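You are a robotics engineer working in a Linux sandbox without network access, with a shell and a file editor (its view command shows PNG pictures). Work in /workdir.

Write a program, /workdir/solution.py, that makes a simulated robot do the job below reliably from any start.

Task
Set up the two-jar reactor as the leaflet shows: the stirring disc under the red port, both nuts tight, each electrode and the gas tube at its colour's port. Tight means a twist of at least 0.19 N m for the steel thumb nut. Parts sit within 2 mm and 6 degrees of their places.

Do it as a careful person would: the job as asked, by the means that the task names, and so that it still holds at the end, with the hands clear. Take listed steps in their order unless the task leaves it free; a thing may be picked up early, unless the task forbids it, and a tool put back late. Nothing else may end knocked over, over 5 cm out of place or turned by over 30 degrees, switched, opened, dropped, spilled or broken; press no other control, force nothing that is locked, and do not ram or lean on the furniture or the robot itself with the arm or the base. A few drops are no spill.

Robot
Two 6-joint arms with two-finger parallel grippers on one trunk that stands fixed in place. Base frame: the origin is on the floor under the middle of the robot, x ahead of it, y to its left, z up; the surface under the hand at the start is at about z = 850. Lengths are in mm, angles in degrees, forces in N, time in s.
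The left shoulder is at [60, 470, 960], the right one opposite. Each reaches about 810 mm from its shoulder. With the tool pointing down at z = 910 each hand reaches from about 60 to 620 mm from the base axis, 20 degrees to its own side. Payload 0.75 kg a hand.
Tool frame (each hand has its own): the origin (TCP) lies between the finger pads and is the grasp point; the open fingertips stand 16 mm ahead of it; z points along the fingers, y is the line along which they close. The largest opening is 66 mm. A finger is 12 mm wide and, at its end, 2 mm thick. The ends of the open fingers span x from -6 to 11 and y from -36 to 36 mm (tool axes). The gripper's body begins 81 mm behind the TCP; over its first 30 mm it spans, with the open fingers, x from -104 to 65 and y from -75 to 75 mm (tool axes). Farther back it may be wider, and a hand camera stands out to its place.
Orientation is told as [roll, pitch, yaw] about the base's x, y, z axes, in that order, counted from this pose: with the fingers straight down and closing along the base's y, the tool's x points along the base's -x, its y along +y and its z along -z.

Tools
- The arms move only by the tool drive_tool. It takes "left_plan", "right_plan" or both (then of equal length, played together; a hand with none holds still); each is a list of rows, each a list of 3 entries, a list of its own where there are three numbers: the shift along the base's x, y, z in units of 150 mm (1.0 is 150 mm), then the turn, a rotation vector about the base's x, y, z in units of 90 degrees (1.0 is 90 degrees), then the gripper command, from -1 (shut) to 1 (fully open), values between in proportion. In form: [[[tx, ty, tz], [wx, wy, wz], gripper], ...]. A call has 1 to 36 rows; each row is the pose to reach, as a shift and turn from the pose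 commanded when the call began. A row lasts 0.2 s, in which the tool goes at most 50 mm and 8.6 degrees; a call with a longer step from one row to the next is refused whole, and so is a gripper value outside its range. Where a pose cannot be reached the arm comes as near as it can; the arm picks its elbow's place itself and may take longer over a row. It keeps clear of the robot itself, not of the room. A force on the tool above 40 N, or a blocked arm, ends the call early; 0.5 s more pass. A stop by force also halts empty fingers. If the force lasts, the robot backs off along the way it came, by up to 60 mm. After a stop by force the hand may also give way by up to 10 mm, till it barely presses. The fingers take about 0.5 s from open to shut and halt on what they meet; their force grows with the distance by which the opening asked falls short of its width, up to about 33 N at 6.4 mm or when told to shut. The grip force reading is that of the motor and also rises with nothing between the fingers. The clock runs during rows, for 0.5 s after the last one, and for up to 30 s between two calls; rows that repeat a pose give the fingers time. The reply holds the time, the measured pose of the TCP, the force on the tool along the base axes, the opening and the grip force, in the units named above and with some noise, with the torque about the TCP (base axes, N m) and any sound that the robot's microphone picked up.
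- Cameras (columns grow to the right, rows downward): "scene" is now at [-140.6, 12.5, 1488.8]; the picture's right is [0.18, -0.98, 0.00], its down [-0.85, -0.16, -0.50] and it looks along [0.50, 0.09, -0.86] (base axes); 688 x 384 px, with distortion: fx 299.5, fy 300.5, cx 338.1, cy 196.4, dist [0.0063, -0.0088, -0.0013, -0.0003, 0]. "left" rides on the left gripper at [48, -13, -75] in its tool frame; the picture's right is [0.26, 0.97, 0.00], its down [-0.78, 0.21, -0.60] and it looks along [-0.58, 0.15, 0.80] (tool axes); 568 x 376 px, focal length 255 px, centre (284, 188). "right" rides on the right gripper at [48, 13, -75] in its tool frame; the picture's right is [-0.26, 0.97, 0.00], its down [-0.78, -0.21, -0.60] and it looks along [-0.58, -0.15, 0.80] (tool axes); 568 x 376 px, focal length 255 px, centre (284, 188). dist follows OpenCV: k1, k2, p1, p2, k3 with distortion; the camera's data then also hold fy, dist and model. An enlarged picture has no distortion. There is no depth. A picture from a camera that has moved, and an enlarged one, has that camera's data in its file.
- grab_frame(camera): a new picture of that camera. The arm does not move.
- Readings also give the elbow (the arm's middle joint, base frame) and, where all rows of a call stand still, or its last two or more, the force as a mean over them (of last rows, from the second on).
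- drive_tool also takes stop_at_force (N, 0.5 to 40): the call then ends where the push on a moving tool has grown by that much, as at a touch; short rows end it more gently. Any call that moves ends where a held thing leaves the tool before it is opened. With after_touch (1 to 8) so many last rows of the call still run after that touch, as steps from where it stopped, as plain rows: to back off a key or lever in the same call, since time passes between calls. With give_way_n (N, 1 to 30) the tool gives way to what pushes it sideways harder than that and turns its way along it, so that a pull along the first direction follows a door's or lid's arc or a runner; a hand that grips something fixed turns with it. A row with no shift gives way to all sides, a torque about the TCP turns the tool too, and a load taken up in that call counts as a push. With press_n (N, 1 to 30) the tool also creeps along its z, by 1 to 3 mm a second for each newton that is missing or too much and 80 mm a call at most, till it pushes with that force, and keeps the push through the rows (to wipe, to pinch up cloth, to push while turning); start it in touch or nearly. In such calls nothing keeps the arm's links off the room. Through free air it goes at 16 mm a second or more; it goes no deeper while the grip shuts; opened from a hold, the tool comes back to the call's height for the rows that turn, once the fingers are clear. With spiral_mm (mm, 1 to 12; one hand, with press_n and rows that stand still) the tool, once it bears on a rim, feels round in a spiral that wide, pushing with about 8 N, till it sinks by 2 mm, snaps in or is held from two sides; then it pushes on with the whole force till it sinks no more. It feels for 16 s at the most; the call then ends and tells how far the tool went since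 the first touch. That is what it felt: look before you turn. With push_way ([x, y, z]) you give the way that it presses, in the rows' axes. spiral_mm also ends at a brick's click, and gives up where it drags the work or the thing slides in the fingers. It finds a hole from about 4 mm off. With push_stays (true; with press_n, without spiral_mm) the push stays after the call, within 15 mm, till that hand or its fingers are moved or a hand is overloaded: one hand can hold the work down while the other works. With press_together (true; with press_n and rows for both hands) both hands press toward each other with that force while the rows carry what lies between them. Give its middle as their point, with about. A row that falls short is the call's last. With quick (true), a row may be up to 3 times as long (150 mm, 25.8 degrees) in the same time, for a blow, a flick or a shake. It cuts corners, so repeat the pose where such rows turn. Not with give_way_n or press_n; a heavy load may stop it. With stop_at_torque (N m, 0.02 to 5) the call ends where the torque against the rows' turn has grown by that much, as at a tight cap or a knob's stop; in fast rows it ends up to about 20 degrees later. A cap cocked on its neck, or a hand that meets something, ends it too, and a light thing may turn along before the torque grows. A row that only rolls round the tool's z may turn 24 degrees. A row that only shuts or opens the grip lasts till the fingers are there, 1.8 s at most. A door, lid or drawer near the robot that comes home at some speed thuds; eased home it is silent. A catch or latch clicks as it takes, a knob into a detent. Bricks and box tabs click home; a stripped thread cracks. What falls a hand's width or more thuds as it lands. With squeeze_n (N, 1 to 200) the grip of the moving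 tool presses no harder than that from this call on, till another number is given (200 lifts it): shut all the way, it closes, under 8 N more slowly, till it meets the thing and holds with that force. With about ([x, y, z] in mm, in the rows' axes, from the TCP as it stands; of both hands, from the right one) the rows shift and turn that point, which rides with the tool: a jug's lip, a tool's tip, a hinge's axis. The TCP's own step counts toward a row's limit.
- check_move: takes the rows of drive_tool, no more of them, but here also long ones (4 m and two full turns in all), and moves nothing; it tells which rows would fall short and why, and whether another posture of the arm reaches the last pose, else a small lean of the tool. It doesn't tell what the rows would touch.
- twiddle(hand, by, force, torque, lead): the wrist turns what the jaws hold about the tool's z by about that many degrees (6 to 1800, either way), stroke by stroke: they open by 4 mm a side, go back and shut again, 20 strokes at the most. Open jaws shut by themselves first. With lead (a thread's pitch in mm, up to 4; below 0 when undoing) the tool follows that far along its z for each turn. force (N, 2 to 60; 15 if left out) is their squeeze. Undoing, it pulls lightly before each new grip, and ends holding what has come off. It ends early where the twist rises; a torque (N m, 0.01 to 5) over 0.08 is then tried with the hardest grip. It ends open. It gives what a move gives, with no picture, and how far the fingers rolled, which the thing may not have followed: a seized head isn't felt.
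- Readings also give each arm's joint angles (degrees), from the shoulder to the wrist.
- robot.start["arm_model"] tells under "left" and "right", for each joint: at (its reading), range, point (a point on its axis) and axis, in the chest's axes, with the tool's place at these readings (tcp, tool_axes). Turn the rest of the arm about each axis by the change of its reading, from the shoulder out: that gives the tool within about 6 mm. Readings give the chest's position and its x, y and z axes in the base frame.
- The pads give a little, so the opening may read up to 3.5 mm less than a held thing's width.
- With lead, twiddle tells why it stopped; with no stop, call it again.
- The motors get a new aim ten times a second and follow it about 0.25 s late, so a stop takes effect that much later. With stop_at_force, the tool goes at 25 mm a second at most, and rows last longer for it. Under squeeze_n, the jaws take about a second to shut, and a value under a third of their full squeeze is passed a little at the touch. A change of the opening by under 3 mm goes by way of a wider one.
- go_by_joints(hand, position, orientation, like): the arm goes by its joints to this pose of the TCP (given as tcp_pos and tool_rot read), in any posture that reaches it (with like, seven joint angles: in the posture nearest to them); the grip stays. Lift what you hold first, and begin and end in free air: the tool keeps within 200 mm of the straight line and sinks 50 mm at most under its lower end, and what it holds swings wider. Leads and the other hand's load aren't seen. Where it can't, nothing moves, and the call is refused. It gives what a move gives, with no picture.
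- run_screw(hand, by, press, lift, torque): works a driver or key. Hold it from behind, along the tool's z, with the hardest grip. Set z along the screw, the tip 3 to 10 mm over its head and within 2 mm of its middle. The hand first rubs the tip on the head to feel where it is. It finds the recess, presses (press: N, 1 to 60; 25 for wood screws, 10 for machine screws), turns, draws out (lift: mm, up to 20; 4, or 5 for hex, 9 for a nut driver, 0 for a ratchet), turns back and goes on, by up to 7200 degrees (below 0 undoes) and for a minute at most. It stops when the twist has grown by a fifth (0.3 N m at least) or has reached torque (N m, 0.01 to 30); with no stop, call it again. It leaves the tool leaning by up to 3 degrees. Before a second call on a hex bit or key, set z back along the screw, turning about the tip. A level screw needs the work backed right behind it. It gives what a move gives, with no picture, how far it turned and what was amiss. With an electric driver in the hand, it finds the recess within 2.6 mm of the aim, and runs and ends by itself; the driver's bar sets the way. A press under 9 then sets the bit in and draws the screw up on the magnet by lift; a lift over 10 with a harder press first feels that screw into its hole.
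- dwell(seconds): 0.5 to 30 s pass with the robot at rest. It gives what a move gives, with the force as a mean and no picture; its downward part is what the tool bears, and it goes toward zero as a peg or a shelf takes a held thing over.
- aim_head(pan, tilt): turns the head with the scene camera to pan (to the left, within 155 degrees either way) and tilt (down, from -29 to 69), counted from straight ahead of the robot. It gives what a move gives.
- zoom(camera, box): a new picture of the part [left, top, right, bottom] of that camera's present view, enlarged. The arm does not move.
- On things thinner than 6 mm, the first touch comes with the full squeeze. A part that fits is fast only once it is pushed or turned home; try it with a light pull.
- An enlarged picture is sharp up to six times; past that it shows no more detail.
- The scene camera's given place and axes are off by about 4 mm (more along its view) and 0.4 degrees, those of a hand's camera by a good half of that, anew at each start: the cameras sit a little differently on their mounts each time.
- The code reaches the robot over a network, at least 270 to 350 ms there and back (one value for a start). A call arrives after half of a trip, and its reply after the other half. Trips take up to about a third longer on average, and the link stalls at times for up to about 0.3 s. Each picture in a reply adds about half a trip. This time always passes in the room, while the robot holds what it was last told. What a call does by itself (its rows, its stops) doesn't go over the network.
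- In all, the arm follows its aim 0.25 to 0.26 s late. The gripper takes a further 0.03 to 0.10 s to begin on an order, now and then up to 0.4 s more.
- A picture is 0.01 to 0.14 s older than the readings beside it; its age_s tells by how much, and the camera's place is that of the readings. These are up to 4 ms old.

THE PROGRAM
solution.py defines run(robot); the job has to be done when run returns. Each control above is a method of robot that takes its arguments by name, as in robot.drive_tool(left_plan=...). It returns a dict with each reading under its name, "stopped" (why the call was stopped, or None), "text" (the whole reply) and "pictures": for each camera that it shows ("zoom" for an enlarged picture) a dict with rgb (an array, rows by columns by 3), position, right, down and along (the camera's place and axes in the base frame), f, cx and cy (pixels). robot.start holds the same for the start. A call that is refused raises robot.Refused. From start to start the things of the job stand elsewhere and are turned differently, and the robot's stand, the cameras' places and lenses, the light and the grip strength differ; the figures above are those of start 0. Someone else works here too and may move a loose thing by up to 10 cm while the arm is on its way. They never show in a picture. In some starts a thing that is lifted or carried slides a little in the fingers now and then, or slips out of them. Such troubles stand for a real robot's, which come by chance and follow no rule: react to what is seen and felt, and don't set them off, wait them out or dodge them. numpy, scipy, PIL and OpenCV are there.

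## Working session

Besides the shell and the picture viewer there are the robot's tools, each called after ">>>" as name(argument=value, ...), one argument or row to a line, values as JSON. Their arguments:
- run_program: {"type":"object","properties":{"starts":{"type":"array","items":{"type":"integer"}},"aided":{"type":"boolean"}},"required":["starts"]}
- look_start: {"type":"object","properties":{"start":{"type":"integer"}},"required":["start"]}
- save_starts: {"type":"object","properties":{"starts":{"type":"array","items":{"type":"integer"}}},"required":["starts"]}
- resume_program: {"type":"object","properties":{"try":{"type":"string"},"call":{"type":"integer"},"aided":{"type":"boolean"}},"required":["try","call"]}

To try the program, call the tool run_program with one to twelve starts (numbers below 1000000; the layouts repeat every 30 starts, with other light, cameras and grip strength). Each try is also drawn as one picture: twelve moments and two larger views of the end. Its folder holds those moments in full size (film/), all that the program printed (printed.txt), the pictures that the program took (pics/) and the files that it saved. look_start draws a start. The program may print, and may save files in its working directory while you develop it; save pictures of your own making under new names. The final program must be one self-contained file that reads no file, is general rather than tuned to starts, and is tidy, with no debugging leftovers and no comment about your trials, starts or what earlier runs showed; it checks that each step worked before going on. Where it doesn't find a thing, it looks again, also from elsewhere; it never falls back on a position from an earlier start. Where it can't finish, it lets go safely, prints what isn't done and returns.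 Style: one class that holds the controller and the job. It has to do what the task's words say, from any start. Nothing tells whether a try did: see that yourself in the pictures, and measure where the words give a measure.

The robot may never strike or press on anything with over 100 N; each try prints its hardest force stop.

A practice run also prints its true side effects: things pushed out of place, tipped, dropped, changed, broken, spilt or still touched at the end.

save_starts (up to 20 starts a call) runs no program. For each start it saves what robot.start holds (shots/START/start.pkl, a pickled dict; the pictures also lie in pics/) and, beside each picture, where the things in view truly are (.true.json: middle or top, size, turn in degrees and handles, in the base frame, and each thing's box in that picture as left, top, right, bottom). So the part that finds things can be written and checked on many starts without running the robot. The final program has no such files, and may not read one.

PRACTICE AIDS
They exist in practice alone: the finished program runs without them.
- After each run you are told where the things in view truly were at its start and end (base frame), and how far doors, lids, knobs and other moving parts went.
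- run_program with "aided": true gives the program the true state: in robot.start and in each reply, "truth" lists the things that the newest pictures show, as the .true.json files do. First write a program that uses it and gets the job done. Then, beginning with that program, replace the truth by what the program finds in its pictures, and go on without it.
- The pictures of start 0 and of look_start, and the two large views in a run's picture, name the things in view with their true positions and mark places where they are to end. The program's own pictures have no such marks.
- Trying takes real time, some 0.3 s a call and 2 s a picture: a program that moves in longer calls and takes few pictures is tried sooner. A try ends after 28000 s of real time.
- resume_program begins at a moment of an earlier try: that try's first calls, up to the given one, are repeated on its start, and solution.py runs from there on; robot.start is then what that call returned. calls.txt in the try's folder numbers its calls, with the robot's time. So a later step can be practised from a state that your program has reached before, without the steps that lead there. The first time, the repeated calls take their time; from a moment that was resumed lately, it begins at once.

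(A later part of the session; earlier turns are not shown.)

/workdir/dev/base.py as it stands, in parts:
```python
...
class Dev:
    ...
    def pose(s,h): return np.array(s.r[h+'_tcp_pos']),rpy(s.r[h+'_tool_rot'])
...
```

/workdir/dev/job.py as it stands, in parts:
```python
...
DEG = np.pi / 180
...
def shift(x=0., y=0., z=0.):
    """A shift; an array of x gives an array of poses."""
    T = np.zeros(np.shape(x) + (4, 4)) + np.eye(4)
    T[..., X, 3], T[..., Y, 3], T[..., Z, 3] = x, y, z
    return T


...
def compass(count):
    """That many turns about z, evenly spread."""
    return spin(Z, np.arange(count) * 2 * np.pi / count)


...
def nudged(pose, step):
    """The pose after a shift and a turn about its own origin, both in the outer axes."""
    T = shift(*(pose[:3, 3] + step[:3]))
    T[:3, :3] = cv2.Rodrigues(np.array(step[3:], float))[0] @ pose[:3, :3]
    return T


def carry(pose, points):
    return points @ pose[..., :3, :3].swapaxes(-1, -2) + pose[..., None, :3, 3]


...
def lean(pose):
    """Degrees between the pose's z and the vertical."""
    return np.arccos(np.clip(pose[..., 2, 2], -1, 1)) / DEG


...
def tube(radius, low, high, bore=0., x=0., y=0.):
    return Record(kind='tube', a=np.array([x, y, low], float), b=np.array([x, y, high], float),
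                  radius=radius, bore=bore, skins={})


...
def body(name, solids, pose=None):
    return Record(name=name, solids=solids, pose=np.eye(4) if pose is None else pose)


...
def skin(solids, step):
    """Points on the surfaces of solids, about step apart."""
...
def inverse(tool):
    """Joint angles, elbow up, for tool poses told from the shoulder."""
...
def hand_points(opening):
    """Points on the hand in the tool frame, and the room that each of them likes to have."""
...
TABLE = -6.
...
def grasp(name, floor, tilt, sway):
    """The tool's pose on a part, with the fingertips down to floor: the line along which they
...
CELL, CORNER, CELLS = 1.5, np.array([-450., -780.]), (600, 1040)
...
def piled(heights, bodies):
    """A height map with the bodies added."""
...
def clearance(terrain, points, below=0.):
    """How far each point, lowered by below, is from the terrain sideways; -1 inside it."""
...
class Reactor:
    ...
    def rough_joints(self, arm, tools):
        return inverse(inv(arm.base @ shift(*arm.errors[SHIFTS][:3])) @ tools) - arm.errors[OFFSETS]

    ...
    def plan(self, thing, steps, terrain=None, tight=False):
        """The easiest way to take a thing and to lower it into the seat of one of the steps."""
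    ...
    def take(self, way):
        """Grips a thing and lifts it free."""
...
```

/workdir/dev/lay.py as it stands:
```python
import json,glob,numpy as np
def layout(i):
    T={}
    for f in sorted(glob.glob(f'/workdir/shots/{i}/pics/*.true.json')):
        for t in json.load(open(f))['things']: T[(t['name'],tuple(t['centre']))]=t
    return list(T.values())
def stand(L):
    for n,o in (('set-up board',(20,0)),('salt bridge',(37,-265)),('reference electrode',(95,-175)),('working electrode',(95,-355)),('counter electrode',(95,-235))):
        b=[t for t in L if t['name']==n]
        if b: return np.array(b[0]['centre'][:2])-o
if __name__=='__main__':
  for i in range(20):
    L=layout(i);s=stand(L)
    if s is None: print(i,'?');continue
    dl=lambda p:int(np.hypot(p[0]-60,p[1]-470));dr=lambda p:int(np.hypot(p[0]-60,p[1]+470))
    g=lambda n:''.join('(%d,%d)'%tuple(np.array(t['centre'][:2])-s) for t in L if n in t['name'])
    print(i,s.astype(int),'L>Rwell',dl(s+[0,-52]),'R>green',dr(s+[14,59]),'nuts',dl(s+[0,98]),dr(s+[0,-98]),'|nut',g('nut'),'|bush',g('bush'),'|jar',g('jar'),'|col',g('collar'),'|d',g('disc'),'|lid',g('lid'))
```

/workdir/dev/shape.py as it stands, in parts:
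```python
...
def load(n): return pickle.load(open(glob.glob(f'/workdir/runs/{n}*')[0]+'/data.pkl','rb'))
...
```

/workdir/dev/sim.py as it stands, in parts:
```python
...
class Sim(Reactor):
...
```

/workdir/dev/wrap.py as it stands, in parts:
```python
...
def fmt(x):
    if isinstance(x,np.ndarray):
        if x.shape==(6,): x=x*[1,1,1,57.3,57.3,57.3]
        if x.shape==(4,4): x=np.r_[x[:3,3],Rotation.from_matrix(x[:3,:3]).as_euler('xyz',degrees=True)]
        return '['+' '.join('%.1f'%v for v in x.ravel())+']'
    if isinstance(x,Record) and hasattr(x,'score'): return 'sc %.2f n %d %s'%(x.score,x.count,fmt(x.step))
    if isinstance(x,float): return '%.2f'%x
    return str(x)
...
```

View /workdir/pics/m.png

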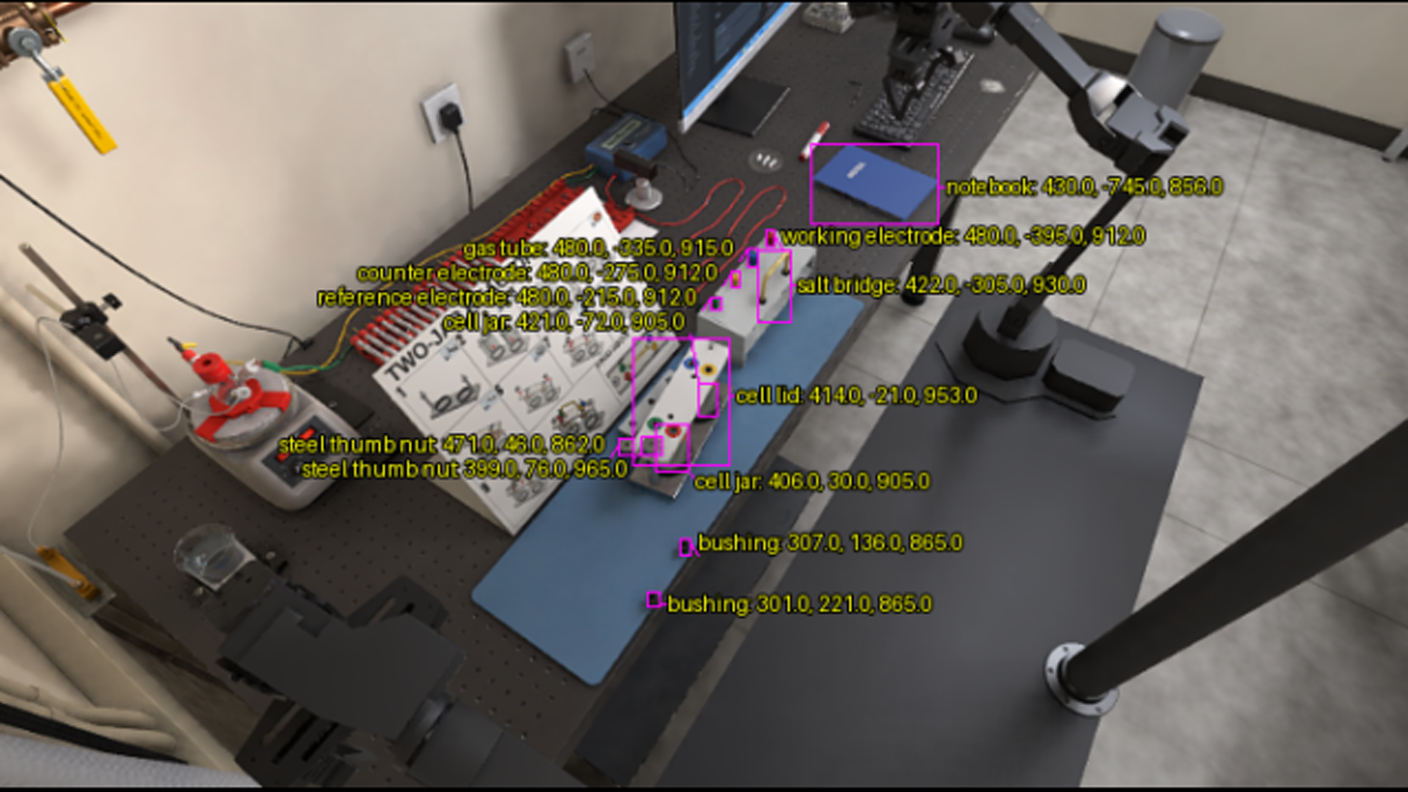

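```bash
cd /workdir && awk '$1>=95 && $1<=204' runs/026_start15/log.txt | grep -v -E " down |checkpoint|truth" | cut -c1-200; awk '$1>=190 && $1<=203' runs/026_start15/calls.log | cut -c1-250; echo; grep -E "plan|pull" runs/026_start2/log.txt | cut -c1-200;  echo; grep -E "plan|pull|see_nut" runs/026_start13/log.txt | cut -c1-200
```

```text
96 210s look r sc 0.70 n 194 [0.0 -0.1 0.1 -0.0 -0.0 0.0]
97 210s see_lid sc 0.99 n 392 [-0.0 -0.3 -0.1 -0.0 0.0 -0.0] True [-58.1 -247.5 0.2 0.0 -0.0 1.6] 0.45
105 224s look r sc 0.78 n 169 [-0.0 -0.1 -0.0 0.0 -0.0 0.0]
106 224s see_lid sc 1.00 n 391 [0.6 0.7 -0.0 -0.0 0.0 1.1] True [-61.0 -247.6 0.1 -0.0 0.0 -0.6] 0.45
106 224s plan nut right -25 20.89 [95.5 -104.9 0.0 -0.0 0.0 0.0] [-64.0 -40.0 0.0 0.0 0.0 180.0] 8
109 249s look r sc 0.43 n 864 [0.1 -1.1 -0.4 -0.0 -0.1 0.0]
110 249s see_nut sc 0.78 n 86 [1.0 -3.3 -0.0 0.0 0.0 -0.0] True [96.5 -108.1 -0.0 0.0 0.0 0.0] 0.76
113 255s see_nut sc 0.07 n 58 [-0.0 0.0 -0.0 -0.0 0.0 0.0] False [96.5 -108.1 -0.0 0.0 0.0 0.0] 0.76
113 255s trouble the nut has gone from under the hand
113 255s plan bushing right 40 30.86 [170.9 -157.4 -6.0 0.0 -0.0 -0.0] [-64.0 80.0 0.0 0.0 0.0 -15.0] 16
116 276s look r sc 0.89 n 105 [-0.5 -0.0 -0.0 0.0 0.1 0.1]
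117 276s see_bushing sc 0.81 n 95 [-2.6 -1.4 -0.0 0.0 0.0 0.0] True [168.2 -158.7 -6.0 0.0 -0.0 0.0] 0.47
120 282s see_bushing sc 0.62 n 105 [-0.7 2.4 0.5 -0.0 -0.1 -0.0] True [167.5 -156.3 -5.6 0.0 -0.1 -0.0] 0.47
124 288s grip [1.0 -1.1 -0.8 0.4 0.2 -0.8] 15.80
127 298s held sc 0.43 n 88 [-0.5 0.4 -1.2 11.1 -5.5 10.5] sc 0.34 n 91 [1.5 0.4 -2.1 10.1 -3.5 9.5] sc 0.27 n 91 [0.5 0.7 -1.6 6.7 3.9 6.1]
128 298s look r sc 0.66 n 212 [-0.1 0.7 0.3 0.0 0.0 0.0]
129 298s host sc 0.86 n 130 [1.9 0.2 0.1 -0.0 -0.0 -0.1]
136 314s plan bushing right 0 47.26 [144.4 -197.0 -6.0 0.1 -0.0 0.0] [-65.8 -0.2 0.0 0.0 0.0 90.1] 4
139 338s look r sc 0.44 n 451 [0.6 -0.1 -0.3 -0.1 -0.0 -0.0]
140 338s see_bushing sc 0.91 n 80 [0.8 -2.2 -0.2 0.0 0.1 -0.0] True [145.2 -199.2 -6.2 0.1 0.1 -0.0] 0.48
143 343s see_bushing sc 0.77 n 82 [-2.2 0.2 -0.1 -0.0 -0.2 -0.3] True [143.0 -199.0 -6.3 0.1 -0.1 -0.3] 0.48
151 354s grip [0.7 0.1 1.7 0.0 -0.1 -0.1] 14.60
154 364s held sc 0.73 n 57 [0.1 -0.5 -0.5 1.0 -0.3 -0.1] sc 0.76 n 57 [0.1 -0.5 -0.6 1.0 -0.3 -0.1]
155 364s look r sc 0.30 n 131 [0.2 0.1 0.1 -0.0 -0.0 0.0]
156 364s host sc 0.73 n 137 [-2.9 -3.2 -0.1 0.0 0.0 -0.2]
162 376s plan jar left 40 9.05 [-13.8 200.2 0.7 0.2 -0.1 1.0] [0.0 -52.0 14.0 0.0 0.0 -60.0] 0
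165 387s look l sc 0.66 n 267 [0.7 2.4 -0.9 0.0 0.0 0.1]
166 387s see_jar sc 0.82 n 182 [-0.3 -4.0 0.3 -0.2 -0.1 -0.1] True [-14.1 196.1 1.0 0.1 -0.1 1.0] 0.46
168 391s see_jar sc 0.81 n 135 [-0.7 -0.4 -0.2 0.1 -0.1 0.0] True [-14.7 195.8 0.8 0.1 -0.2 1.0] 0.46
172 398s grip [-0.1 -0.3 -0.9 0.4 -0.5 -0.5] 54.90
175 407s held sc 0.43 n 164 [-0.2 0.5 0.2 -0.0 0.2 -0.1] sc 0.40 n 164 [0.1 -0.1 0.2 0.8 0.5 -0.0] sc 0.41 n 163 [-0.3 0.6 -0.7 -0.3 -0.1 -0.0]
176 407s look l sc 0.51 n 496 [-0.1 0.3 -0.1 0.1 -0.1 -0.0]
177 407s host sc 0.59 n 425 [2.9 3.1 0.1 -0.0 0.0 -0.2]
190 436s spiral [2.8 -3.4 2.6 -0.7 -0.0 0.1] stopped in row 2 (left hand): it sank and bears again, or is held from two sides; the commanded pose is now the measured one
195 443s look l sc 0.66 n 657 [-0.2 0.2 -0.2 0.1 -0.1 -0.0]
196 443s host sc 0.58 n 651 [-0.4 0.1 -0.0 0.0 0.0 0.5]
196 443s sits_jar sc 0.75 n 159 [-0.4 0.4 -0.3 -0.1 -0.0 0.0]
196 443s plan jar left 20 2.35 [70.4 180.6 0.1 0.1 -0.1 0.0] [0.0 52.0 14.0 0.0 0.0 -75.0] 0
197 443s trouble row 1 steps farther than a row can; nothing moved
197 443s plan jar left 20 2.82 [70.4 180.6 0.1 0.1 -0.1 0.0] [0.0 52.0 14.0 0.0 0.0 -75.0] 0
198 443s trouble row 1 steps farther than a row can; nothing moved
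198 443s plan jar left 20 3.10 [70.4 180.6 0.1 0.1 -0.1 0.0] [0.0 52.0 14.0 0.0 0.0 -60.0] 0
199 443s trouble row 1 steps farther than a row can; nothing moved
199 443s plan jar left 20 3.90 [70.4 180.6 0.1 0.1 -0.1 0.0] [0.0 52.0 14.0 0.0 0.0 -60.0] 0
200 443s trouble row 1 steps farther than a row can; nothing moved
200 443s plan jar left 25 6.96 [70.4 180.6 0.1 0.1 -0.1 0.0] [0.0 52.0 14.0 0.0 0.0 -90.0] 0
202 457s look l sc 0.60 n 161 [-0.0 -0.1 0.1 -0.0 -0.0 -0.0]
203 457s see_jar sc 0.82 n 169 [-0.5 -1.7 0.8 0.0 -0.0 -0.0] True [69.9 178.9 0.9 0.1 -0.2 -0.0] 0.46
190 436.2 drive_tool {'left_plan': 2, 'press_n': 4, 'spiral_mm': 3, 'push_way': [-0.027926639862365665, -0.007465355431450261, -0.9995820983060275]} stopped in row 2 (left hand): it sank and bears again, or is held from two sides; the commanded pose 
191 437.2 drive_tool {'left_plan': 1} None | left joints allow a turn about the tool's z of: [170.0, -180.0]
192 438.6 drive_tool {'left_plan': 2} None | left joints allow a turn about the tool's z of: [170.0, -180.0]
193 440.9 drive_tool {'left_plan': 7} None | left joints allow a turn about the tool's z of: [170.0, -180.0]
194 443.4 drive_tool {'left_plan': 6} None | left joints allow a turn about the tool's z of: [170.0, -180.0]
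195 443.4 grab_frame {'camera': 'left'} None | taken
196 443.4 zoom {'camera': 'left', 'box': [171.90981428750177, 0.0, 413.27705745181, 159.7783158974998]} None | 2.35 times; it has an f, cx and cy of its own
201 456.6 drive_tool {'left_plan': 17} None | left joints allow a turn about the tool's z of: [220.0, -120.0]
202 456.6 grab_frame {'camera': 'left'} None | taken
203 456.6 zoom {'camera': 'left', 'box': [170.22015066616922, 0.0, 395.8978444779546, 149.39227618526638]} None | 2.52 times; it has an f, cx and cy of its own

115 311s pull right [-28.7 -361.5 28.1 180.0 25.0 160.0] 4.22 [-45.0 0.0 0.0 0.0 0.0 0.0]
128 350s pull right [-35.2 -248.3 28.5 180.0 25.0 180.0] 2.61 [-44.7 0.0 0.0 0.0 0.0 0.0]
140 371s plan nut left 40 13.22 [73.2 -98.0 0.0 -0.0 -0.0 0.0] [-64.0 -40.0 0.0 0.0 0.0 0.0] 0
168 434s plan bushing right 15 17.95 [136.1 -233.6 -6.0 0.0 0.0 0.0] [-64.0 0.0 0.0 0.0 0.0 0.0] -4
196 504s plan jar left 25 2.78 [-28.1 182.0 0.2 0.3 0.1 -0.0] [0.0 -52.0 14.0 0.0 0.0 -60.0] 0
235 589s plan jar left 0 0.00 [70.7 180.3 0.0 0.0 -0.0 0.0] [0.0 52.0 14.0 0.0 0.0 60.0] 0
277 655s plan disc left 0 0.09 [-0.1 399.1 -3.5 -16.5 -0.5 0.0] [-60.0 180.0 0.0 0.0 0.0 60.0] 0
298 696s plan disc left 0 0.09 [-60.0 180.0 0.0 0.0 0.0 60.0] [0.0 52.0 18.0 0.0 0.0 -165.0] 0
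327 744s plan collar left 25 2.78 [46.3 293.3 0.0 -0.2 0.2 -0.0] [0.0 -52.0 77.0 0.0 0.0 -60.0] 0
361 810s plan collar left -5 0.11 [-45.7 309.4 0.1 -0.1 0.2 0.0] [0.0 52.0 77.0 0.0 0.0 75.0] 0
395 864s plan lid right -25 5.00 [-61.7 -305.4 1.1 0.1 -0.0 -179.9] [0.0 0.0 92.0 0.0 0.0 0.0] 0
431 931s plan nut left -5 0.18 [94.4 106.6 0.1 -0.0 -0.0 -0.0] [0.0 98.0 108.3 0.0 0.0 45.0] 0
587 1200s plan nut right 10 1.63 [-63.2 -39.9 0.1 0.0 0.0 0.1] [0.0 -98.0 108.3 0.0 0.0 0.0] 0
788 1520s plan bushing left 5 0.27 [-63.3 0.4 0.0 0.0 0.0 -0.2] [14.0 59.0 93.0 0.0 0.0 -45.0] 0
825 1582s plan bushing left 10 0.44 [-75.0 96.9 -0.0 0.0 -0.1 -0.0] [-14.0 59.0 93.0 0.0 0.0 0.0] 0

11 19s see_nut sc 0.88 n 93 [-1.1 2.5 -0.0 -0.0 -0.0 0.0] True [70.9 8.5 -0.0 -0.0 -0.0 0.0] 0.71
18 30s see_nut sc 0.48 n 93 [0.5 -0.1 0.0 -0.0 0.1 0.0] False [-81.5 213.9 0.0 -0.0 0.1 0.0] 0.46
32 56s see_nut sc 1.00 n 94 [-0.7 0.2 0.0 -0.0 -0.0 0.0] True [75.3 -123.8 0.0 -0.0 -0.0 0.0] 0.85
39 88s plan nut left 25 5.28 [70.9 8.5 -0.0 -0.0 -0.0 0.0] [-64.0 0.0 0.0 0.0 0.0 0.0] 0
43 106s see_nut sc 0.61 n 93 [1.3 -1.0 0.2 -0.1 -0.1 0.0] True [72.2 7.5 0.2 -0.1 -0.1 0.0] 0.71
46 111s see_nut sc 0.57 n 92 [0.8 -0.6 0.4 0.0 -0.1 0.0] True [73.0 6.9 0.6 -0.1 -0.2 0.1] 0.71
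68 143s plan jar left 30 4.34 [-28.2 181.8 0.4 0.4 -0.1 0.1] [0.0 -52.0 14.0 0.0 0.0 -45.0] 0
98 204s plan jar left 10 0.44 [56.9 187.1 0.1 0.3 0.1 0.0] [0.0 52.0 14.0 0.0 0.0 -60.0] 0
129 261s plan disc left 10 0.52 [21.9 352.3 0.0 -0.0 -0.0 0.0] [0.0 52.0 18.0 0.0 0.0 -45.0] 0
157 310s plan collar left 30 4.32 [14.4 296.6 0.1 -0.0 0.0 -0.0] [0.0 -52.0 77.0 0.0 0.0 -60.0] 0
201 381s plan collar left 10 0.56 [-56.8 377.5 0.0 -0.3 0.0 0.0] [0.0 52.0 77.0 0.0 0.0 -45.0] 0
234 436s plan lid right -25 7.73 [-61.8 -254.4 0.3 -0.1 -0.1 2.5] [0.0 0.0 92.0 0.0 0.0 0.0] 0
268 495s plan nut left 10 0.44 [-62.8 0.1 0.0 0.0 0.0 -0.2] [0.0 98.0 108.3 0.0 0.0 0.0] 0
272 511s see_nut sc 0.64 n 92 [1.0 0.2 0.1 0.1 -0.0 0.0] True [-61.8 0.3 0.2 0.1 -0.0 -0.2] 
275 516s see_nut sc 0.59 n 92 [0.2 -0.1 -0.2 -0.0 0.0 -0.1] True [-61.6 0.2 0.0 0.0 0.0 -0.3] 
```

```bash
cd /workdir/dev && cat t_hard2.py; python3 - <<'E'
from wrap import *
db=pickle.load(open('db.pkl','rb'))
for i in range(20):
    org,L=db[i]
    print(i,org[:2],' '.join('%s(%d,%d%s)'%(n[:3],*T[:2,3],',L' if lean(T)>30 else '') for n,T in L if n in('nut','bushing')))
E
ls ../runs/026_start2/*.pkl ../runs/026_start13/*.pkl | tr '\n' ' '
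```

```text
from sim import *
from scipy.spatial import cKDTree
def best(i,name,at,sides,tilts,show=4,up=0,extra=8,lim=32):
    s=Sim(i);thing=min([b for b in s.loose if b.name==name],key=lambda b:norm(b.pose[:2,3]-at));g=GRIPS[name]
    terrain=s.terrain(without=thing);opening=g.width+extra;P,wish=hand_points(opening);out=[]
    O=[b for b in [s.board,s.stand,*s.shades,*s.loose] if b is not thing and b.name!='rack'];Q=[carry(b.pose,skin([x for x in b.solids if x is not MAT],1.2)) for b in O];lab=np.concatenate([[b.name]*len(q) for b,q in zip(O,Q)]);Q=np.vstack(Q);tree=cKDTree(Q)
    low=JOINT_RANGE[0].copy();low[2]=lim*DEG
    for arm in s.arms:
      for side in sides:
        for tilt in tilts:
            tools=shift(*thing.pose[:3,3])@compass(72)@shift(z=up)@grasp(name,tilt*DEG,side*DEG)
            q=s.rough_joints(arm,tools);sp=(np.minimum(q-low,JOINT_RANGE[1]-q)/DEG).min(1);ok=sp>0
            if not ok.any(): continue
            R=clearance(terrain,carry(tools[ok],P)).min(1)
            for k in np.flatnonzero(ok)[R>=0]:
                W=carry(tools[k],P);d,j=tree.query(W,distance_upper_bound=20);m=d.argmin()
                out.append((d[m],sp[k],arm.name[0],side,tilt,k*5,lab[j[m]],fmt(P[m]),fmt(W[m])))
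    out.sort(key=lambda o:-o[0]-.1*min(o[1],8))
    print(i,name,thing.pose[:3,3].round(),'up',up,'lim',lim,len(out))
    for o in out[:show]: print('    d %.1f spare %.1f %s side %d tilt %d yaw %d %s %s %s'%o)
for c in ((13,'nut',(76,-124)),(10,'bushing',(152,-177))):
    for up,lim in ((0,32),(3,32),(3,24)): best(*c,range(-32,33,4),range(-70,71,5),3,up,7,lim)
0 [285.0  10.0] nut(82,98) bus(43,217) bus(-70,49) nut(101,-127) bus(150,-198)
1 [435.0  60.0] nut(94,106) bus(-57,132) bus(100,1) nut(91,-113) bus(-85,-65)
2 [385.0  10.0] nut(94,106) bus(-74,96) nut(72,-98) bus(136,-233) bus(50,-28)
3 [385.0 -40.0] nut(85,87) bus(-84,263) bus(-78,177) nut(94,-105) bus(148,-213)
4 [385.0  10.0] nut(94,105) bus(10,-159) bus(100,277) nut(94,-105) bus(101,-50)
5 [385.0  10.0] nut(71,-102) nut(92,117) bus(61,-4) bus(3,-162) bus(167,-172)
6 [285.0  10.0] nut(94,106) bus(67,45) bus(67,-62) bus(143,-235) bus(197,-423,L)
7 [285.0 110.0] nut(95,105) nut(80,-103) bus(67,-14) bus(-80,201) bus(-63,0)
8 [285.0  60.0] nut(94,106) nut(73,-8) bus(60,48) bus(165,-233) bus(125,-257)
9 [335.0  60.0] nut(63,70) bus(63,-35) bus(-74,270) bus(164,318) nut(95,-105)
10 [435.0  60.0] nut(93,-103) nut(93,106) bus(94,288) bus(152,-177) bus(136,-299)
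11 [285.0  10.0] nut(73,125) bus(50,299) bus(165,-159) nut(95,-105) bus(-82,-43)
12 [335.0 110.0] nut(94,106) bus(-62,-21) nut(101,-87) bus(-76,-127) bus(165,-154)
13 [435.0  10.0] nut(71,8) bus(-65,-59) bus(-83,212) bus(113,163) nut(76,-124)
14 [285.0  10.0] nut(71,73) bus(-81,86) nut(94,-105) bus(-59,-51) bus(-59,-18)
15 [435.0 -40.0] bus(61,250) nut(72,118) nut(95,-104) bus(170,-157) bus(144,-196)
16 [385.0 110.0] nut(94,105) bus(101,1) bus(-83,138) bus(124,-137) nut(67,-108)
17 [285.0 160.0] nut(106,92) nut(94,-104) bus(8,-153) bus(70,-51) bus(-71,-94)
18 [335.0  60.0] nut(75,90) bus(66,10) nut(107,-107) bus(-71,-73) bus(145,-251)
19 [285.0  60.0] nut(84,147) bus(101,51) bus(-81,251) bus(-79,53) nut(173,-165)
../runs/026_start13/ck108.pkl ../runs/026_start13/ck129.pkl ../runs/026_start13/ck140.pkl ../runs/026_start13/ck157.pkl ../runs/026_start13/ck167.pkl ../runs/026_start13/ck201.pkl ../runs/026_start13/ck211.pkl ../runs/026_start13/ck234.pkl ../runs/026_start13/ck245.pkl ../runs/026_start13/ck268.pkl ../runs/026_start13/ck281.pkl ../runs/026_start13/ck305.pkl ../runs/026_start13/ck311.pkl ../runs/026_start13/ck39.pkl ../runs/026_start13/ck58.pkl ../runs/026_start13/ck78.pkl ../runs/026_start13/ck98.pkl ../runs/026_start13/views.pkl ../runs/026_start2/ck115.pkl ../runs/026_start2/ck157.pkl ../runs/026_start2/ck185.pkl ../runs/026_start2/ck211.pkl ../runs/026_start2/ck235.pkl ../runs/026_start2/ck245.pkl ../runs/026_start2/ck277.pkl ../runs/026_start2/ck288.pkl ../runs/026_start2/ck309.pkl ../runs/026_start2/ck327.pkl ../runs/026_start2/ck341.pkl ../runs/026_start2/ck361.pkl ../runs/026_start2/ck371.pkl ../runs/026_start2/ck395.pkl ../runs/026_start2/ck406.pkl ../runs/026_start2/ck431.pkl ../runs/026_start2/ck444.pkl ../runs/026_start2/ck473.pkl ../runs/026_start2/ck479.pkl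 ../runs/026_start2/ck602.pkl ../runs/026_start2/ck671.pkl ../runs/026_start2/ck677.pkl ../runs/026_start2/ck803.pkl ../runs/026_start2/ck825.pkl ../runs/026_start2/ck836.pkl ../runs/026_start2/ck860.pkl ../runs/026_start2/views.pkl 
```

```bash
cd /workdir/dev && cat mkdb.py; python3 - <<'E'
import json,glob
for k in (2,6):
  seen=set()
  for f in glob.glob(f'/workdir/shots/{k}/pics/*.true.json'):
    for t in json.load(open(f))['things']:
        if t['name']=='bushing' and tuple(t['centre']) not in seen: seen.add(tuple(t['centre']));print(k,t)
E
grep -E "see_bushing" ../runs/026_start2/log.txt | cut -c1-170 | head -40
```

```text
from wrap import *
import glob
try: DB=pickle.load(open('/workdir/dev/db.pkl','rb'))
except: DB={}
for d in sorted(glob.glob('/workdir/runs/02[3-9]_*')+glob.glob('/workdir/runs/0[3-9]*')):
    cks=sorted(glob.glob(d+'/ck*.pkl'),key=lambda f:int(f.split('ck')[-1][:-4]));i=int(d.split('start')[1])%30
    if not cks or i in DB: continue
    s=pickle.load(open(cks[0],'rb'))
    if 'truths' not in s: continue
    T=[(NAMES[t['name']],np.array(t['centre'])-s['org']) for t in s['truths'] if t['name'] in NAMES];L=[]
    for b in s['loose']:
        t=min(T,key=lambda t:norm(t[1][:2]-middle(b)[:2]));n=t[0] if b.name in LOOK_ALIKES else b.name
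        L.append((n,b.pose if n==b.name else shift(*t[1][:2])))
    DB[i]=(s['org'],L)
    print(i,s['org'][:2].astype(int),len(L),*['%s(%d,%d)'%(n[:3],*p[:2,3]) for n,p in L if n in('nut','bushing')],*['lid(%d,%d,%d)'%(*p[:2,3],np.arctan2(p[1,0],p[0,0])/DEG) for n,p in L if n=='lid'])
pickle.dump(DB,open('/workdir/dev/db.pkl','wb'))
2 {'name': 'bushing', 'centre': [454.0, -19.0, 864.0], 'size': [16.0, 16.0, 18.0], 'yaw': -96.0, 'tilt': 90, 'foot_top_z': [854.0, 874.0], 'box': [327, 164, 334, 169]}
2 {'name': 'bushing', 'centre': [309.0, 107.0, 865.0], 'size': [16.0, 16.0, 18.0], 'yaw': 59.0, 'tilt': 0, 'foot_top_z': [856.0, 874.0], 'box': [272, 157, 276, 163]}
6 {'name': 'bushing', 'centre': [352.0, 55.0, 865.0], 'size': [16.0, 16.0, 18.0], 'yaw': 134.0, 'tilt': 0, 'foot_top_z': [856.0, 874.0], 'box': [340, 231, 348, 241]}
6 {'name': 'bushing', 'centre': [353.0, -54.0, 865.0], 'size': [16.0, 16.0, 18.0], 'yaw': 32.0, 'tilt': 0, 'foot_top_z': [856.0, 874.0], 'box': [384, 245, 391, 257]}
19 30s see_bushing sc 0.90 n 82 [0.9 0.9 -0.0 0.0 -0.1 -0.0] True [-75.0 96.9 -0.0 0.0 -0.1 -0.0] 0.57
20 30s see_bushing sc 0.33 n 95 [1.8 -1.8 -0.0 0.0 -0.0 0.0] False [-102.2 268.2 -6.0 0.0 -0.0 0.0] 0.34
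21 30s see_bushing sc 0.98 n 62 [-3.0 -11.3 -0.0 0.1 -0.1 0.0] True [-75.0 96.8 -0.0 0.1 -0.1 0.0] 0.32
24 41s see_bushing sc 0.21 n 78 [-0.1 -0.3 -0.0 -0.0 -0.0 -0.0] False [161.9 301.7 -6.0 -0.0 -0.0 -0.0] 0.30
29 52s see_bushing sc 0.42 n 99 [1.5 -0.8 0.0 0.0 -0.0 -0.0] False [65.5 -28.8 0.0 0.0 -0.0 -0.0] 0.41
30 52s see_bushing sc 0.31 n 104 [0.3 0.1 0.0 -0.0 0.0 -0.0] False [-35.7 -239.9 0.0 -0.0 0.0 -0.0] 0.40
31 52s see_bushing sc 0.25 n 104 [-0.1 -0.7 0.0 0.0 -0.0 0.0] False [-8.1 -240.7 0.0 0.0 -0.0 0.0] 0.38
32 52s see_bushing sc 0.39 n 96 [6.2 -0.5 0.2 0.0 0.0 0.0] False [58.2 -28.4 0.2 0.0 0.0 0.0] 0.27
38 63s see_bushing sc 0.37 n 93 [0.9 2.0 0.0 -0.0 -0.0 0.0] False [138.9 -138.0 -6.0 -0.0 -0.0 0.0] 0.35
39 63s see_bushing sc 0.39 n 104 [-0.5 -0.0 -0.0 -0.0 -0.0 0.0] False [157.5 -140.1 -6.0 -0.0 -0.0 0.0] 0.30
40 63s see_bushing sc 0.24 n 102 [1.2 0.5 0.0 -0.0 0.0 0.0] False [171.2 -141.5 -6.0 -0.0 0.0 0.0] 0.26
45 75s see_bushing sc 0.31 n 102 [0.4 1.4 0.0 -0.0 -0.0 0.0] False [66.4 -30.6 0.0 -0.0 -0.0 0.0] 0.27
49 107s see_bushing sc 0.88 n 101 [0.1 0.4 -0.0 0.0 0.0 0.0] True [136.1 -233.6 -6.0 0.0 0.0 0.0] 0.38
50 107s see_bushing sc 0.36 n 64 [-2.4 3.8 0.0 -0.0 0.0 -0.0] False [115.6 -384.2 0.0 -0.0 0.0 -0.0] 0.36
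51 107s see_bushing sc 0.39 n 101 [-0.8 9.8 0.3 -0.0 -0.0 0.0] False [135.2 -236.2 -5.7 -0.0 -0.0 0.0] 0.35
52 107s see_bushing sc 0.17 n 82 [-1.5 -0.3 0.0 0.0 -0.0 0.0] False [30.5 -426.3 -6.0 0.0 -0.0 0.0] 0.32
55 119s see_bushing sc 0.54 n 91 [1.0 -0.0 0.0 0.0 0.0 -0.0] False [51.0 -28.0 0.0 0.0 0.0 -0.0] 0.37
56 119s see_bushing sc 0.32 n 104 [-1.8 1.5 -0.1 0.0 -0.0 -0.0] False [62.2 -28.5 -0.1 0.0 -0.0 -0.0] 0.34
57 119s see_bushing sc 0.31 n 97 [2.3 1.4 0.1 0.0 0.0 -0.0] False [122.3 -138.6 0.1 0.0 0.0 -0.0] 0.31
58 119s see_bushing sc 0.06 n 83 [0.2 0.4 0.0 -0.0 0.0 -0.0] False [54.2 -125.6 0.0 -0.0 0.0 -0.0] 0.26
62 132s see_bushing sc 0.43 n 88 [0.9 2.6 0.0 -0.0 0.0 0.0] False [-99.1 482.6 -6.0 -0.0 0.0 0.0] 0.34
63 132s see_bushing sc 0.19 n 79 [-0.4 -0.8 0.0 0.0 -0.0 0.0] False [-36.4 401.2 -6.0 0.0 -0.0 0.0] 0.30
64 132s see_bushing sc 0.29 n 80 [3.5 -0.4 0.0 -0.0 0.0 0.0] False [-20.6 399.6 -6.0 -0.0 0.0 0.0] 0.30
65 132s see_bushing sc 0.12 n 87 [0.6 3.9 -0.0 -0.0 -0.0 -0.0] False [140.6 323.9 -6.0 -0.0 -0.0 -0.0] 0.29
68 143s see_bushing sc 0.21 n 105 [-1.0 -0.2 0.0 -0.0 0.0 0.0] False [-73.0 113.8 0.0 -0.0 0.0 0.0] 0.38
69 143s see_bushing sc 0.27 n 27 [0.7 -3.6 0.0 0.0 -0.0 -0.0] False [-99.3 342.4 -6.0 0.0 -0.0 -0.0] 0.35
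70 143s see_bushing sc 0.28 n 103 [-0.7 -1.3 0.0 0.0 -0.0 -0.0] False [13.3 126.7 0.0 0.0 -0.0 -0.0] 0.31
71 143s see_bushing sc 0.21 n 69 [-0.8 1.4 -0.0 -0.0 -0.0 0.0] False [-98.8 257.4 -6.0 -0.0 -0.0 0.0] 0.31
75 159s see_bushing sc 0.41 n 79 [-1.3 2.4 0.0 0.0 0.0 0.0] False [116.7 -385.6 0.0 0.0 0.0 0.0] 0.39
76 159s see_bushing sc 0.30 n 99 [-0.4 2.1 0.1 -0.0 -0.0 -0.0] False [133.6 -247.9 -5.9 -0.0 -0.0 -0.0] 0.38
77 159s see_bushing sc 0.22 n 72 [-1.1 1.7 0.0 -0.0 -0.0 0.0] False [30.9 -426.3 -6.0 -0.0 -0.0 0.0] 0.32
78 159s see_bushing sc 0.34 n 104 [-1.3 2.1 0.0 0.0 0.0 -0.0] False [232.7 -279.9 -6.0 0.0 0.0 -0.0] 0.29
82 174s see_bushing sc 0.32 n 83 [0.8 0.8 -0.0 -0.0 -0.0 -0.0] False [118.8 -219.2 -0.0 -0.0 -0.0 -0.0] 0.28
83 174s see_bushing sc 0.33 n 87 [0.6 0.2 -0.0 -0.0 -0.0 0.0] False [118.7 -239.8 -0.0 -0.0 -0.0 0.0] 0.28
84 174s see_bushing sc 0.34 n 84 [-0.9 0.5 -0.0 0.0 -0.0 0.0] False [219.1 -407.5 -6.0 0.0 -0.0 0.0] 0.28
85 174s see_bushing sc 0.26 n 82 [0.3 -1.6 0.0 0.0 -0.0 0.0] False [134.3 -213.6 -6.0 0.0 -0.0 0.0] 0.28
86 174s see_bushing sc 0.49 n 102 [-0.8 -9.9 -0.0 -0.0 0.0 3.8] False [-97.3 -118.0 2.0 1.5 90.0 -94.7] 0.48
87 174s see_bushing sc 0.40 n 91 [-1.3 -1.5 0.0 0.0 -0.0 0.5] False [144.7 -219.4 2.0 -180.0 90.0 0.6] 0.39
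88 174s see_bushing sc 0.50 n 103 [1.4 -11.1 -0.1 -0.1 0.0 3.8] False [-107.1 -117.1 1.9 0.8 89.9 -95.4] 0.38
89 174s see_bushing sc 0.31 n 108 [-6.2 -2.3 -0.0 0.0 -0.0 -0.5] False [210.5 -418.3 2.0 0.5 90.0 20.0] 0.38
```

```bash
cd /workdir/dev && cat > t_hard2.py <<'E'
from sim import *
from scipy.spatial import cKDTree
def best(i,name,at,sides,tilts,show=4,extra=7,lim=32,slide=0):
    s=Sim(i);thing=min([b for b in s.loose if b.name==name],key=lambda b:norm(b.pose[:2,3]-at));g=GRIPS[name];top=skin(SHAPES[name],8)[:,Z].max()
    terrain=s.terrain(without=thing);opening=g.width+extra;P,wish=hand_points(opening);out=[]
    O=[b for b in [s.board,s.stand,*s.shades,*s.loose] if b is not thing and b.name!='rack'];Q=[carry(b.pose,skin([x for x in b.solids if x is not MAT],1.2)) for b in O];lab=np.concatenate([[b.name]*len(q) for b,q in zip(O,Q)]);Q=np.vstack(Q);tree=cKDTree(Q)
    low=JOINT_RANGE[0].copy();low[2]=lim*DEG
    for arm in s.arms:
      o=[]
      for side in sides:
        for tilt in tilts:
          for sl in {-slide,0,slide}:
            floor=top-4.3-g.width/2*abs(np.sin(side*DEG))
            tools=shift(*thing.pose[:3,3])@compass(72)@grasp(name,floor,tilt*DEG,side*DEG)@shift(sl)
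            q=s.rough_joints(arm,tools);sp=(np.minimum(q-low,JOINT_RANGE[1]-q)/DEG).min(1);ok=sp>0
            if not ok.any(): continue
            R=clearance(terrain,carry(tools[ok],P)).min(1)
            for k in np.flatnonzero(ok)[R>=0]:
                W=carry(tools[k],P);d,j=tree.query(W,distance_upper_bound=20);m=d.argmin()
                o.append((d[m],sp[k],arm.name[0],side,tilt,k*5,sl,lab[j[m]],fmt(P[m]),fmt(W[m])))
      o.sort(key=lambda o:-o[0]-.1*min(o[1],8));out+=o[:show]
    print(i,name,thing.pose[:3,3].round(),'extra',extra,'lim',lim,'slide',slide,len(out))
    for o in out: print('    d %.1f spare %.1f %s side %d tilt %d yaw %d slide %d %s %s %s'%o)
c=((13,'nut',(76,-124)),(10,'bushing',(152,-177)))[int(sys.argv[1])]
for extra,lim,slide in ((7,32,0),(4,32,0),(7,20,0),(5,32,3)): best(*c,range(-40,41,4),range(-70,71,5),3,extra,lim,slide)
E
(timeout 550 python3 t_hard2.py 0 > /tmp/s1.txt 2>&1 & timeout 550 python3 t_hard2.py 1 > /tmp/s2.txt 2>&1; wait); cat /tmp/s1.txt /tmp/s2.txt; python3 - <<'E'
import pickle
s=pickle.load(open('/workdir/shots/0/start.pkl','rb'))
print(s['arm_model']['left']['range'],s['arm_model']['left']['at'])
E
```

```text
13 nut [  76.0 -124.0    0.0] extra 7 lim 32 slide 0 3
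    d 0.7 spare 1.7 l side -4 tilt 50 yaw 290 slide 0 stand [-18.0 -63.5 -81.0] [1.5 -89.5 92.7]
    d 0.8 spare 0.6 l side 0 tilt 50 yaw 285 slide 0 stand [65.0 -23.0 -70.0] [27.2 -30.7 18.7]
    d 1.3 spare 1.1 r side 4 tilt 10 yaw 275 slide 0 stand [18.0 -63.5 -93.0] [3.0 -95.5 108.4]
13 nut [  76.0 -124.0    0.0] extra 4 lim 32 slide 0 3
    d 0.7 spare 1.7 l side -4 tilt 50 yaw 290 slide 0 stand [-18.0 -63.5 -81.0] [1.5 -89.5 92.7]
    d 0.8 spare 0.6 l side 0 tilt 50 yaw 285 slide 0 stand [65.0 -23.0 -70.0] [27.2 -30.7 18.7]
    d 1.3 spare 1.1 r side 4 tilt 10 yaw 275 slide 0 stand [18.0 -63.5 -93.0] [3.0 -95.5 108.4]
13 nut [  76.0 -124.0    0.0] extra 7 lim 20 slide 0 6
    d 0.7 spare 1.7 l side -4 tilt 50 yaw 290 slide 0 stand [-18.0 -63.5 -81.0] [1.5 -89.5 92.7]
    d 0.8 spare 0.6 l side 0 tilt 50 yaw 285 slide 0 stand [65.0 -23.0 -70.0] [27.2 -30.7 18.7]
    d 0.4 spare 0.6 l side 12 tilt 45 yaw 280 slide 0 stand [26.7 -42.5 -46.0] [20.5 -74.7 25.8]
    d 3.8 spare 5.6 r side 4 tilt 10 yaw 270 slide 0 stand [18.0 -75.0 -81.0] [-4.9 -91.4 95.8]
    d 2.4 spare 4.8 r side -4 tilt -10 yaw 90 slide 0 green [65.0 -23.0 -70.0] [92.6 -173.0 105.8]
    d 2.0 spare 2.5 r side -4 tilt -10 yaw 85 slide 0 stand [-6.0 75.0 -81.0] [-2.7 -94.2 97.5]
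13 nut [  76.0 -124.0    0.0] extra 5 lim 32 slide 3 6
    d 2.6 spare 0.9 l side -4 tilt 50 yaw 290 slide -3 stand [65.0 -11.5 -70.0] [31.0 -33.0 20.9]
    d 1.5 spare 1.4 l side 8 tilt 50 yaw 280 slide -3 stand [26.7 -41.5 -46.0] [22.9 -74.6 27.1]
    d 0.7 spare 1.7 l side -4 tilt 50 yaw 290 slide 0 stand [-18.0 -63.5 -81.0] [1.5 -89.5 92.7]
    d 2.7 spare 6.8 r side 4 tilt 5 yaw 270 slide 3 stand [18.0 -75.0 -81.0] [-5.1 -96.1 97.7]
    d 2.3 spare 5.8 r side -4 tilt -5 yaw 90 slide -3 board [26.7 -21.7 -46.0] [93.6 -141.7 73.3]
    d 1.9 spare 5.1 r side 4 tilt 5 yaw 265 slide 3 board [-23.4 41.5 -46.0] [111.8 -143.6 74.6]
10 bushing [ 153.0 -177.0   -6.0] extra 7 lim 32 slide 0 3
    d 3.7 spare 2.5 r side -20 tilt 0 yaw 170 slide 0 board [-18.0 75.0 -81.0] [113.6 -274.0 70.7]
    d 2.6 spare 1.4 r side -40 tilt 30 yaw 150 slide 0 yellow [-71.6 10.5 -86.0] [95.1 -243.7 95.8]
    d 2.1 spare 0.6 r side -40 tilt 35 yaw 145 slide 0 yellow [-82.4 0.0 -86.0] [93.0 -236.7 108.1]
10 bushing [ 153.0 -177.0   -6.0] extra 4 lim 32 slide 0 3
    d 3.7 spare 2.5 r side -20 tilt 0 yaw 170 slide 0 board [-18.0 75.0 -81.0] [113.6 -274.0 70.7]
    d 2.8 spare 2.2 r side 0 tilt 25 yaw 85 slide 0 board [28.0 36.0 -72.0] [111.9 -231.1 79.2]
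    d 2.6 spare 1.4 r side -40 tilt 30 yaw 150 slide 0 yellow [-71.6 10.5 -86.0] [95.1 -243.7 95.8]
10 bushing [ 153.0 -177.0   -6.0] extra 7 lim 20 slide 0 3
    d 4.7 spare 0.2 r side 24 tilt 35 yaw 70 slide 0 yellow [18.0 63.5 -81.0] [101.8 -227.5 98.5]
    d 3.7 spare 6.9 r side -20 tilt 0 yaw 170 slide 0 board [-18.0 75.0 -81.0] [113.6 -274.0 70.7]
    d 3.7 spare 3.1 r side -12 tilt -5 yaw 175 slide 0 yellow [-33.0 38.0 -81.0] [103.4 -228.8 90.0]
10 bushing [ 153.0 -177.0   -6.0] extra 5 lim 32 slide 3 3
    d 4.6 spare 0.3 r side -20 tilt 0 yaw 170 slide 3 bridge [-104.0 21.0 -105.6] [39.2 -217.9 112.3]
    d 4.0 spare 1.3 r side 28 tilt 40 yaw 70 slide -3 yellow [18.0 63.5 -81.0] [104.7 -232.1 96.5]
    d 3.7 spare 2.5 r side -20 tilt 0 yaw 170 slide 0 board [-18.0 75.0 -81.0] [113.6 -274.0 70.7]
[[-175.0, 175.0], [-104.0, 70.0], [0.0, 0.0], [2.0, 178.0], [-175.0, 175.0], [-105.0, 126.0], [-175.0, 175.0]] [59.98, 11.44, 0.0, 72.63, 0.07, 96.89, 59.75]
```

```bash
cd /workdir/dev && cat > t_ck.py <<'E'
from wrap import *
class Off(Reactor):
    def __init__(s,f):
        d=pickle.load(open(f,'rb'));s.robot=Record(start=d.pop('start'));s.__dict__.update(d)
        s.ground=piled(np.full(CELLS,TABLE,np.float32),[s.board,s.shades[1],*[body('base',[tube(105,-110,-50),tube(70,-50,60)],arm.base) for arm in s.arms]])
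E
python3 - <<'E'
from t_ck import *
s=Off('/workdir/runs/026_start15/ck196.pkl');s.todo.pop(0)
def drive(arm,steps,**o):
    print('read',inverse(arm.read)/DEG, 'err',arm.errors[:6]/DEG)
    p=np.zeros(6)
    for x in steps: print(fmt(x),fmt(x-p),inverse(nudged(arm.read,x))/DEG);p=x
    raise SystemExit
s.drive=drive
thing=[b for b in s.loose if b.name=='jar'][0]
way=s.plan(thing,[s.todo[0]]);s.take(way)
E
```

```text
read [-56.3  32.4  65.1  -1.1  42.8   4.9] err [ 1.1 -0.1  0.2 -3.4 -0.2  2.0]
[1.3 0.9 52.1 -1.3 -1.0 0.5] [1.3 0.9 52.1 -1.3 -1.0 0.5] [-56.3  30.6  58.9  -0.4  49.2   4.0]
[3.8 8.3 46.3 -0.3 0.2 2.3] [2.5 7.4 -5.7 1.0 1.2 1.7] [-55.9  30.4  59.6   0.2  50.2   2.3]
[12.1 23.6 44.6 0.8 2.4 6.7] [8.3 15.2 -1.7 1.1 2.1 4.4] [-54.8  29.9  59.9   1.7  52.5  -2.0]
[20.1 39.3 43.2 1.8 4.3 11.3] [8.0 15.7 -1.4 1.0 2.0 4.6] [-53.8  29.5  60.2   3.3  54.9  -6.3]
[27.7 55.3 42.2 2.8 6.1 16.1] [7.6 16.1 -1.1 1.0 1.8 4.8] [-52.8  29.0  60.4   4.8  57.2 -10.6]
[34.9 71.8 41.5 3.7 7.8 21.0] [7.2 16.5 -0.7 0.9 1.7 4.9] [-51.8  28.5  60.7   6.3  59.6 -14.9]
[41.7 88.6 41.1 4.5 9.4 26.0] [6.8 16.8 -0.3 0.8 1.5 5.0] [-50.7  28.0  60.9   7.9  62.0 -19.2]
[48.0 105.7 41.2 5.3 10.7 31.2] [6.3 17.1 0.0 0.8 1.4 5.2] [-49.7  27.5  61.2   9.4  64.3 -23.5]
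[53.8 123.1 41.6 5.9 12.0 36.5] [5.8 17.4 0.4 0.7 1.2 5.3] [-48.7  27.0  61.5  10.9  66.7 -27.8]
[59.1 140.7 42.4 6.5 13.0 41.9] [5.3 17.6 0.8 0.6 1.1 5.4] [-47.6  26.6  61.7  12.4  69.0 -32.1]
[63.8 158.5 43.6 7.0 13.9 47.5] [4.7 17.8 1.2 0.5 0.9 5.5] [-46.6  26.1  62.0  14.0  71.4 -36.4]
[67.9 176.4 45.2 7.4 14.6 53.1] [4.1 18.0 1.6 0.4 0.7 5.6] [-45.6  25.6  62.3  15.5  73.8 -40.7]
[71.5 194.5 47.2 7.6 15.2 58.8] [3.5 18.1 2.0 0.3 0.5 5.7] [-44.6  25.1  62.5  17.0  76.1 -45.0]
[72.7 201.8 48.1 7.7 15.3 61.2] [1.2 7.2 0.9 0.1 0.2 2.3] [-44.1  24.9  62.6  17.6  77.1 -46.7]
[73.3 201.0 39.4 7.5 15.2 61.0] [0.6 -0.8 -8.7 -0.2 -0.1 -0.2] [-44.1  24.9  64.4  17.8  75.2 -47.1]
[74.1 199.8 5.9 8.8 15.6 60.8] [0.8 -1.1 -33.5 1.2 0.3 -0.2] [-44.1  26.3  68.4  18.1  71.1 -48.2]
[74.0 199.8 -3.0 8.8 15.6 60.7] [-0.1 -0.1 -8.9 0.0 -0.0 -0.1] [-44.1  26.4  69.8  18.2  69.6 -48.6]
```

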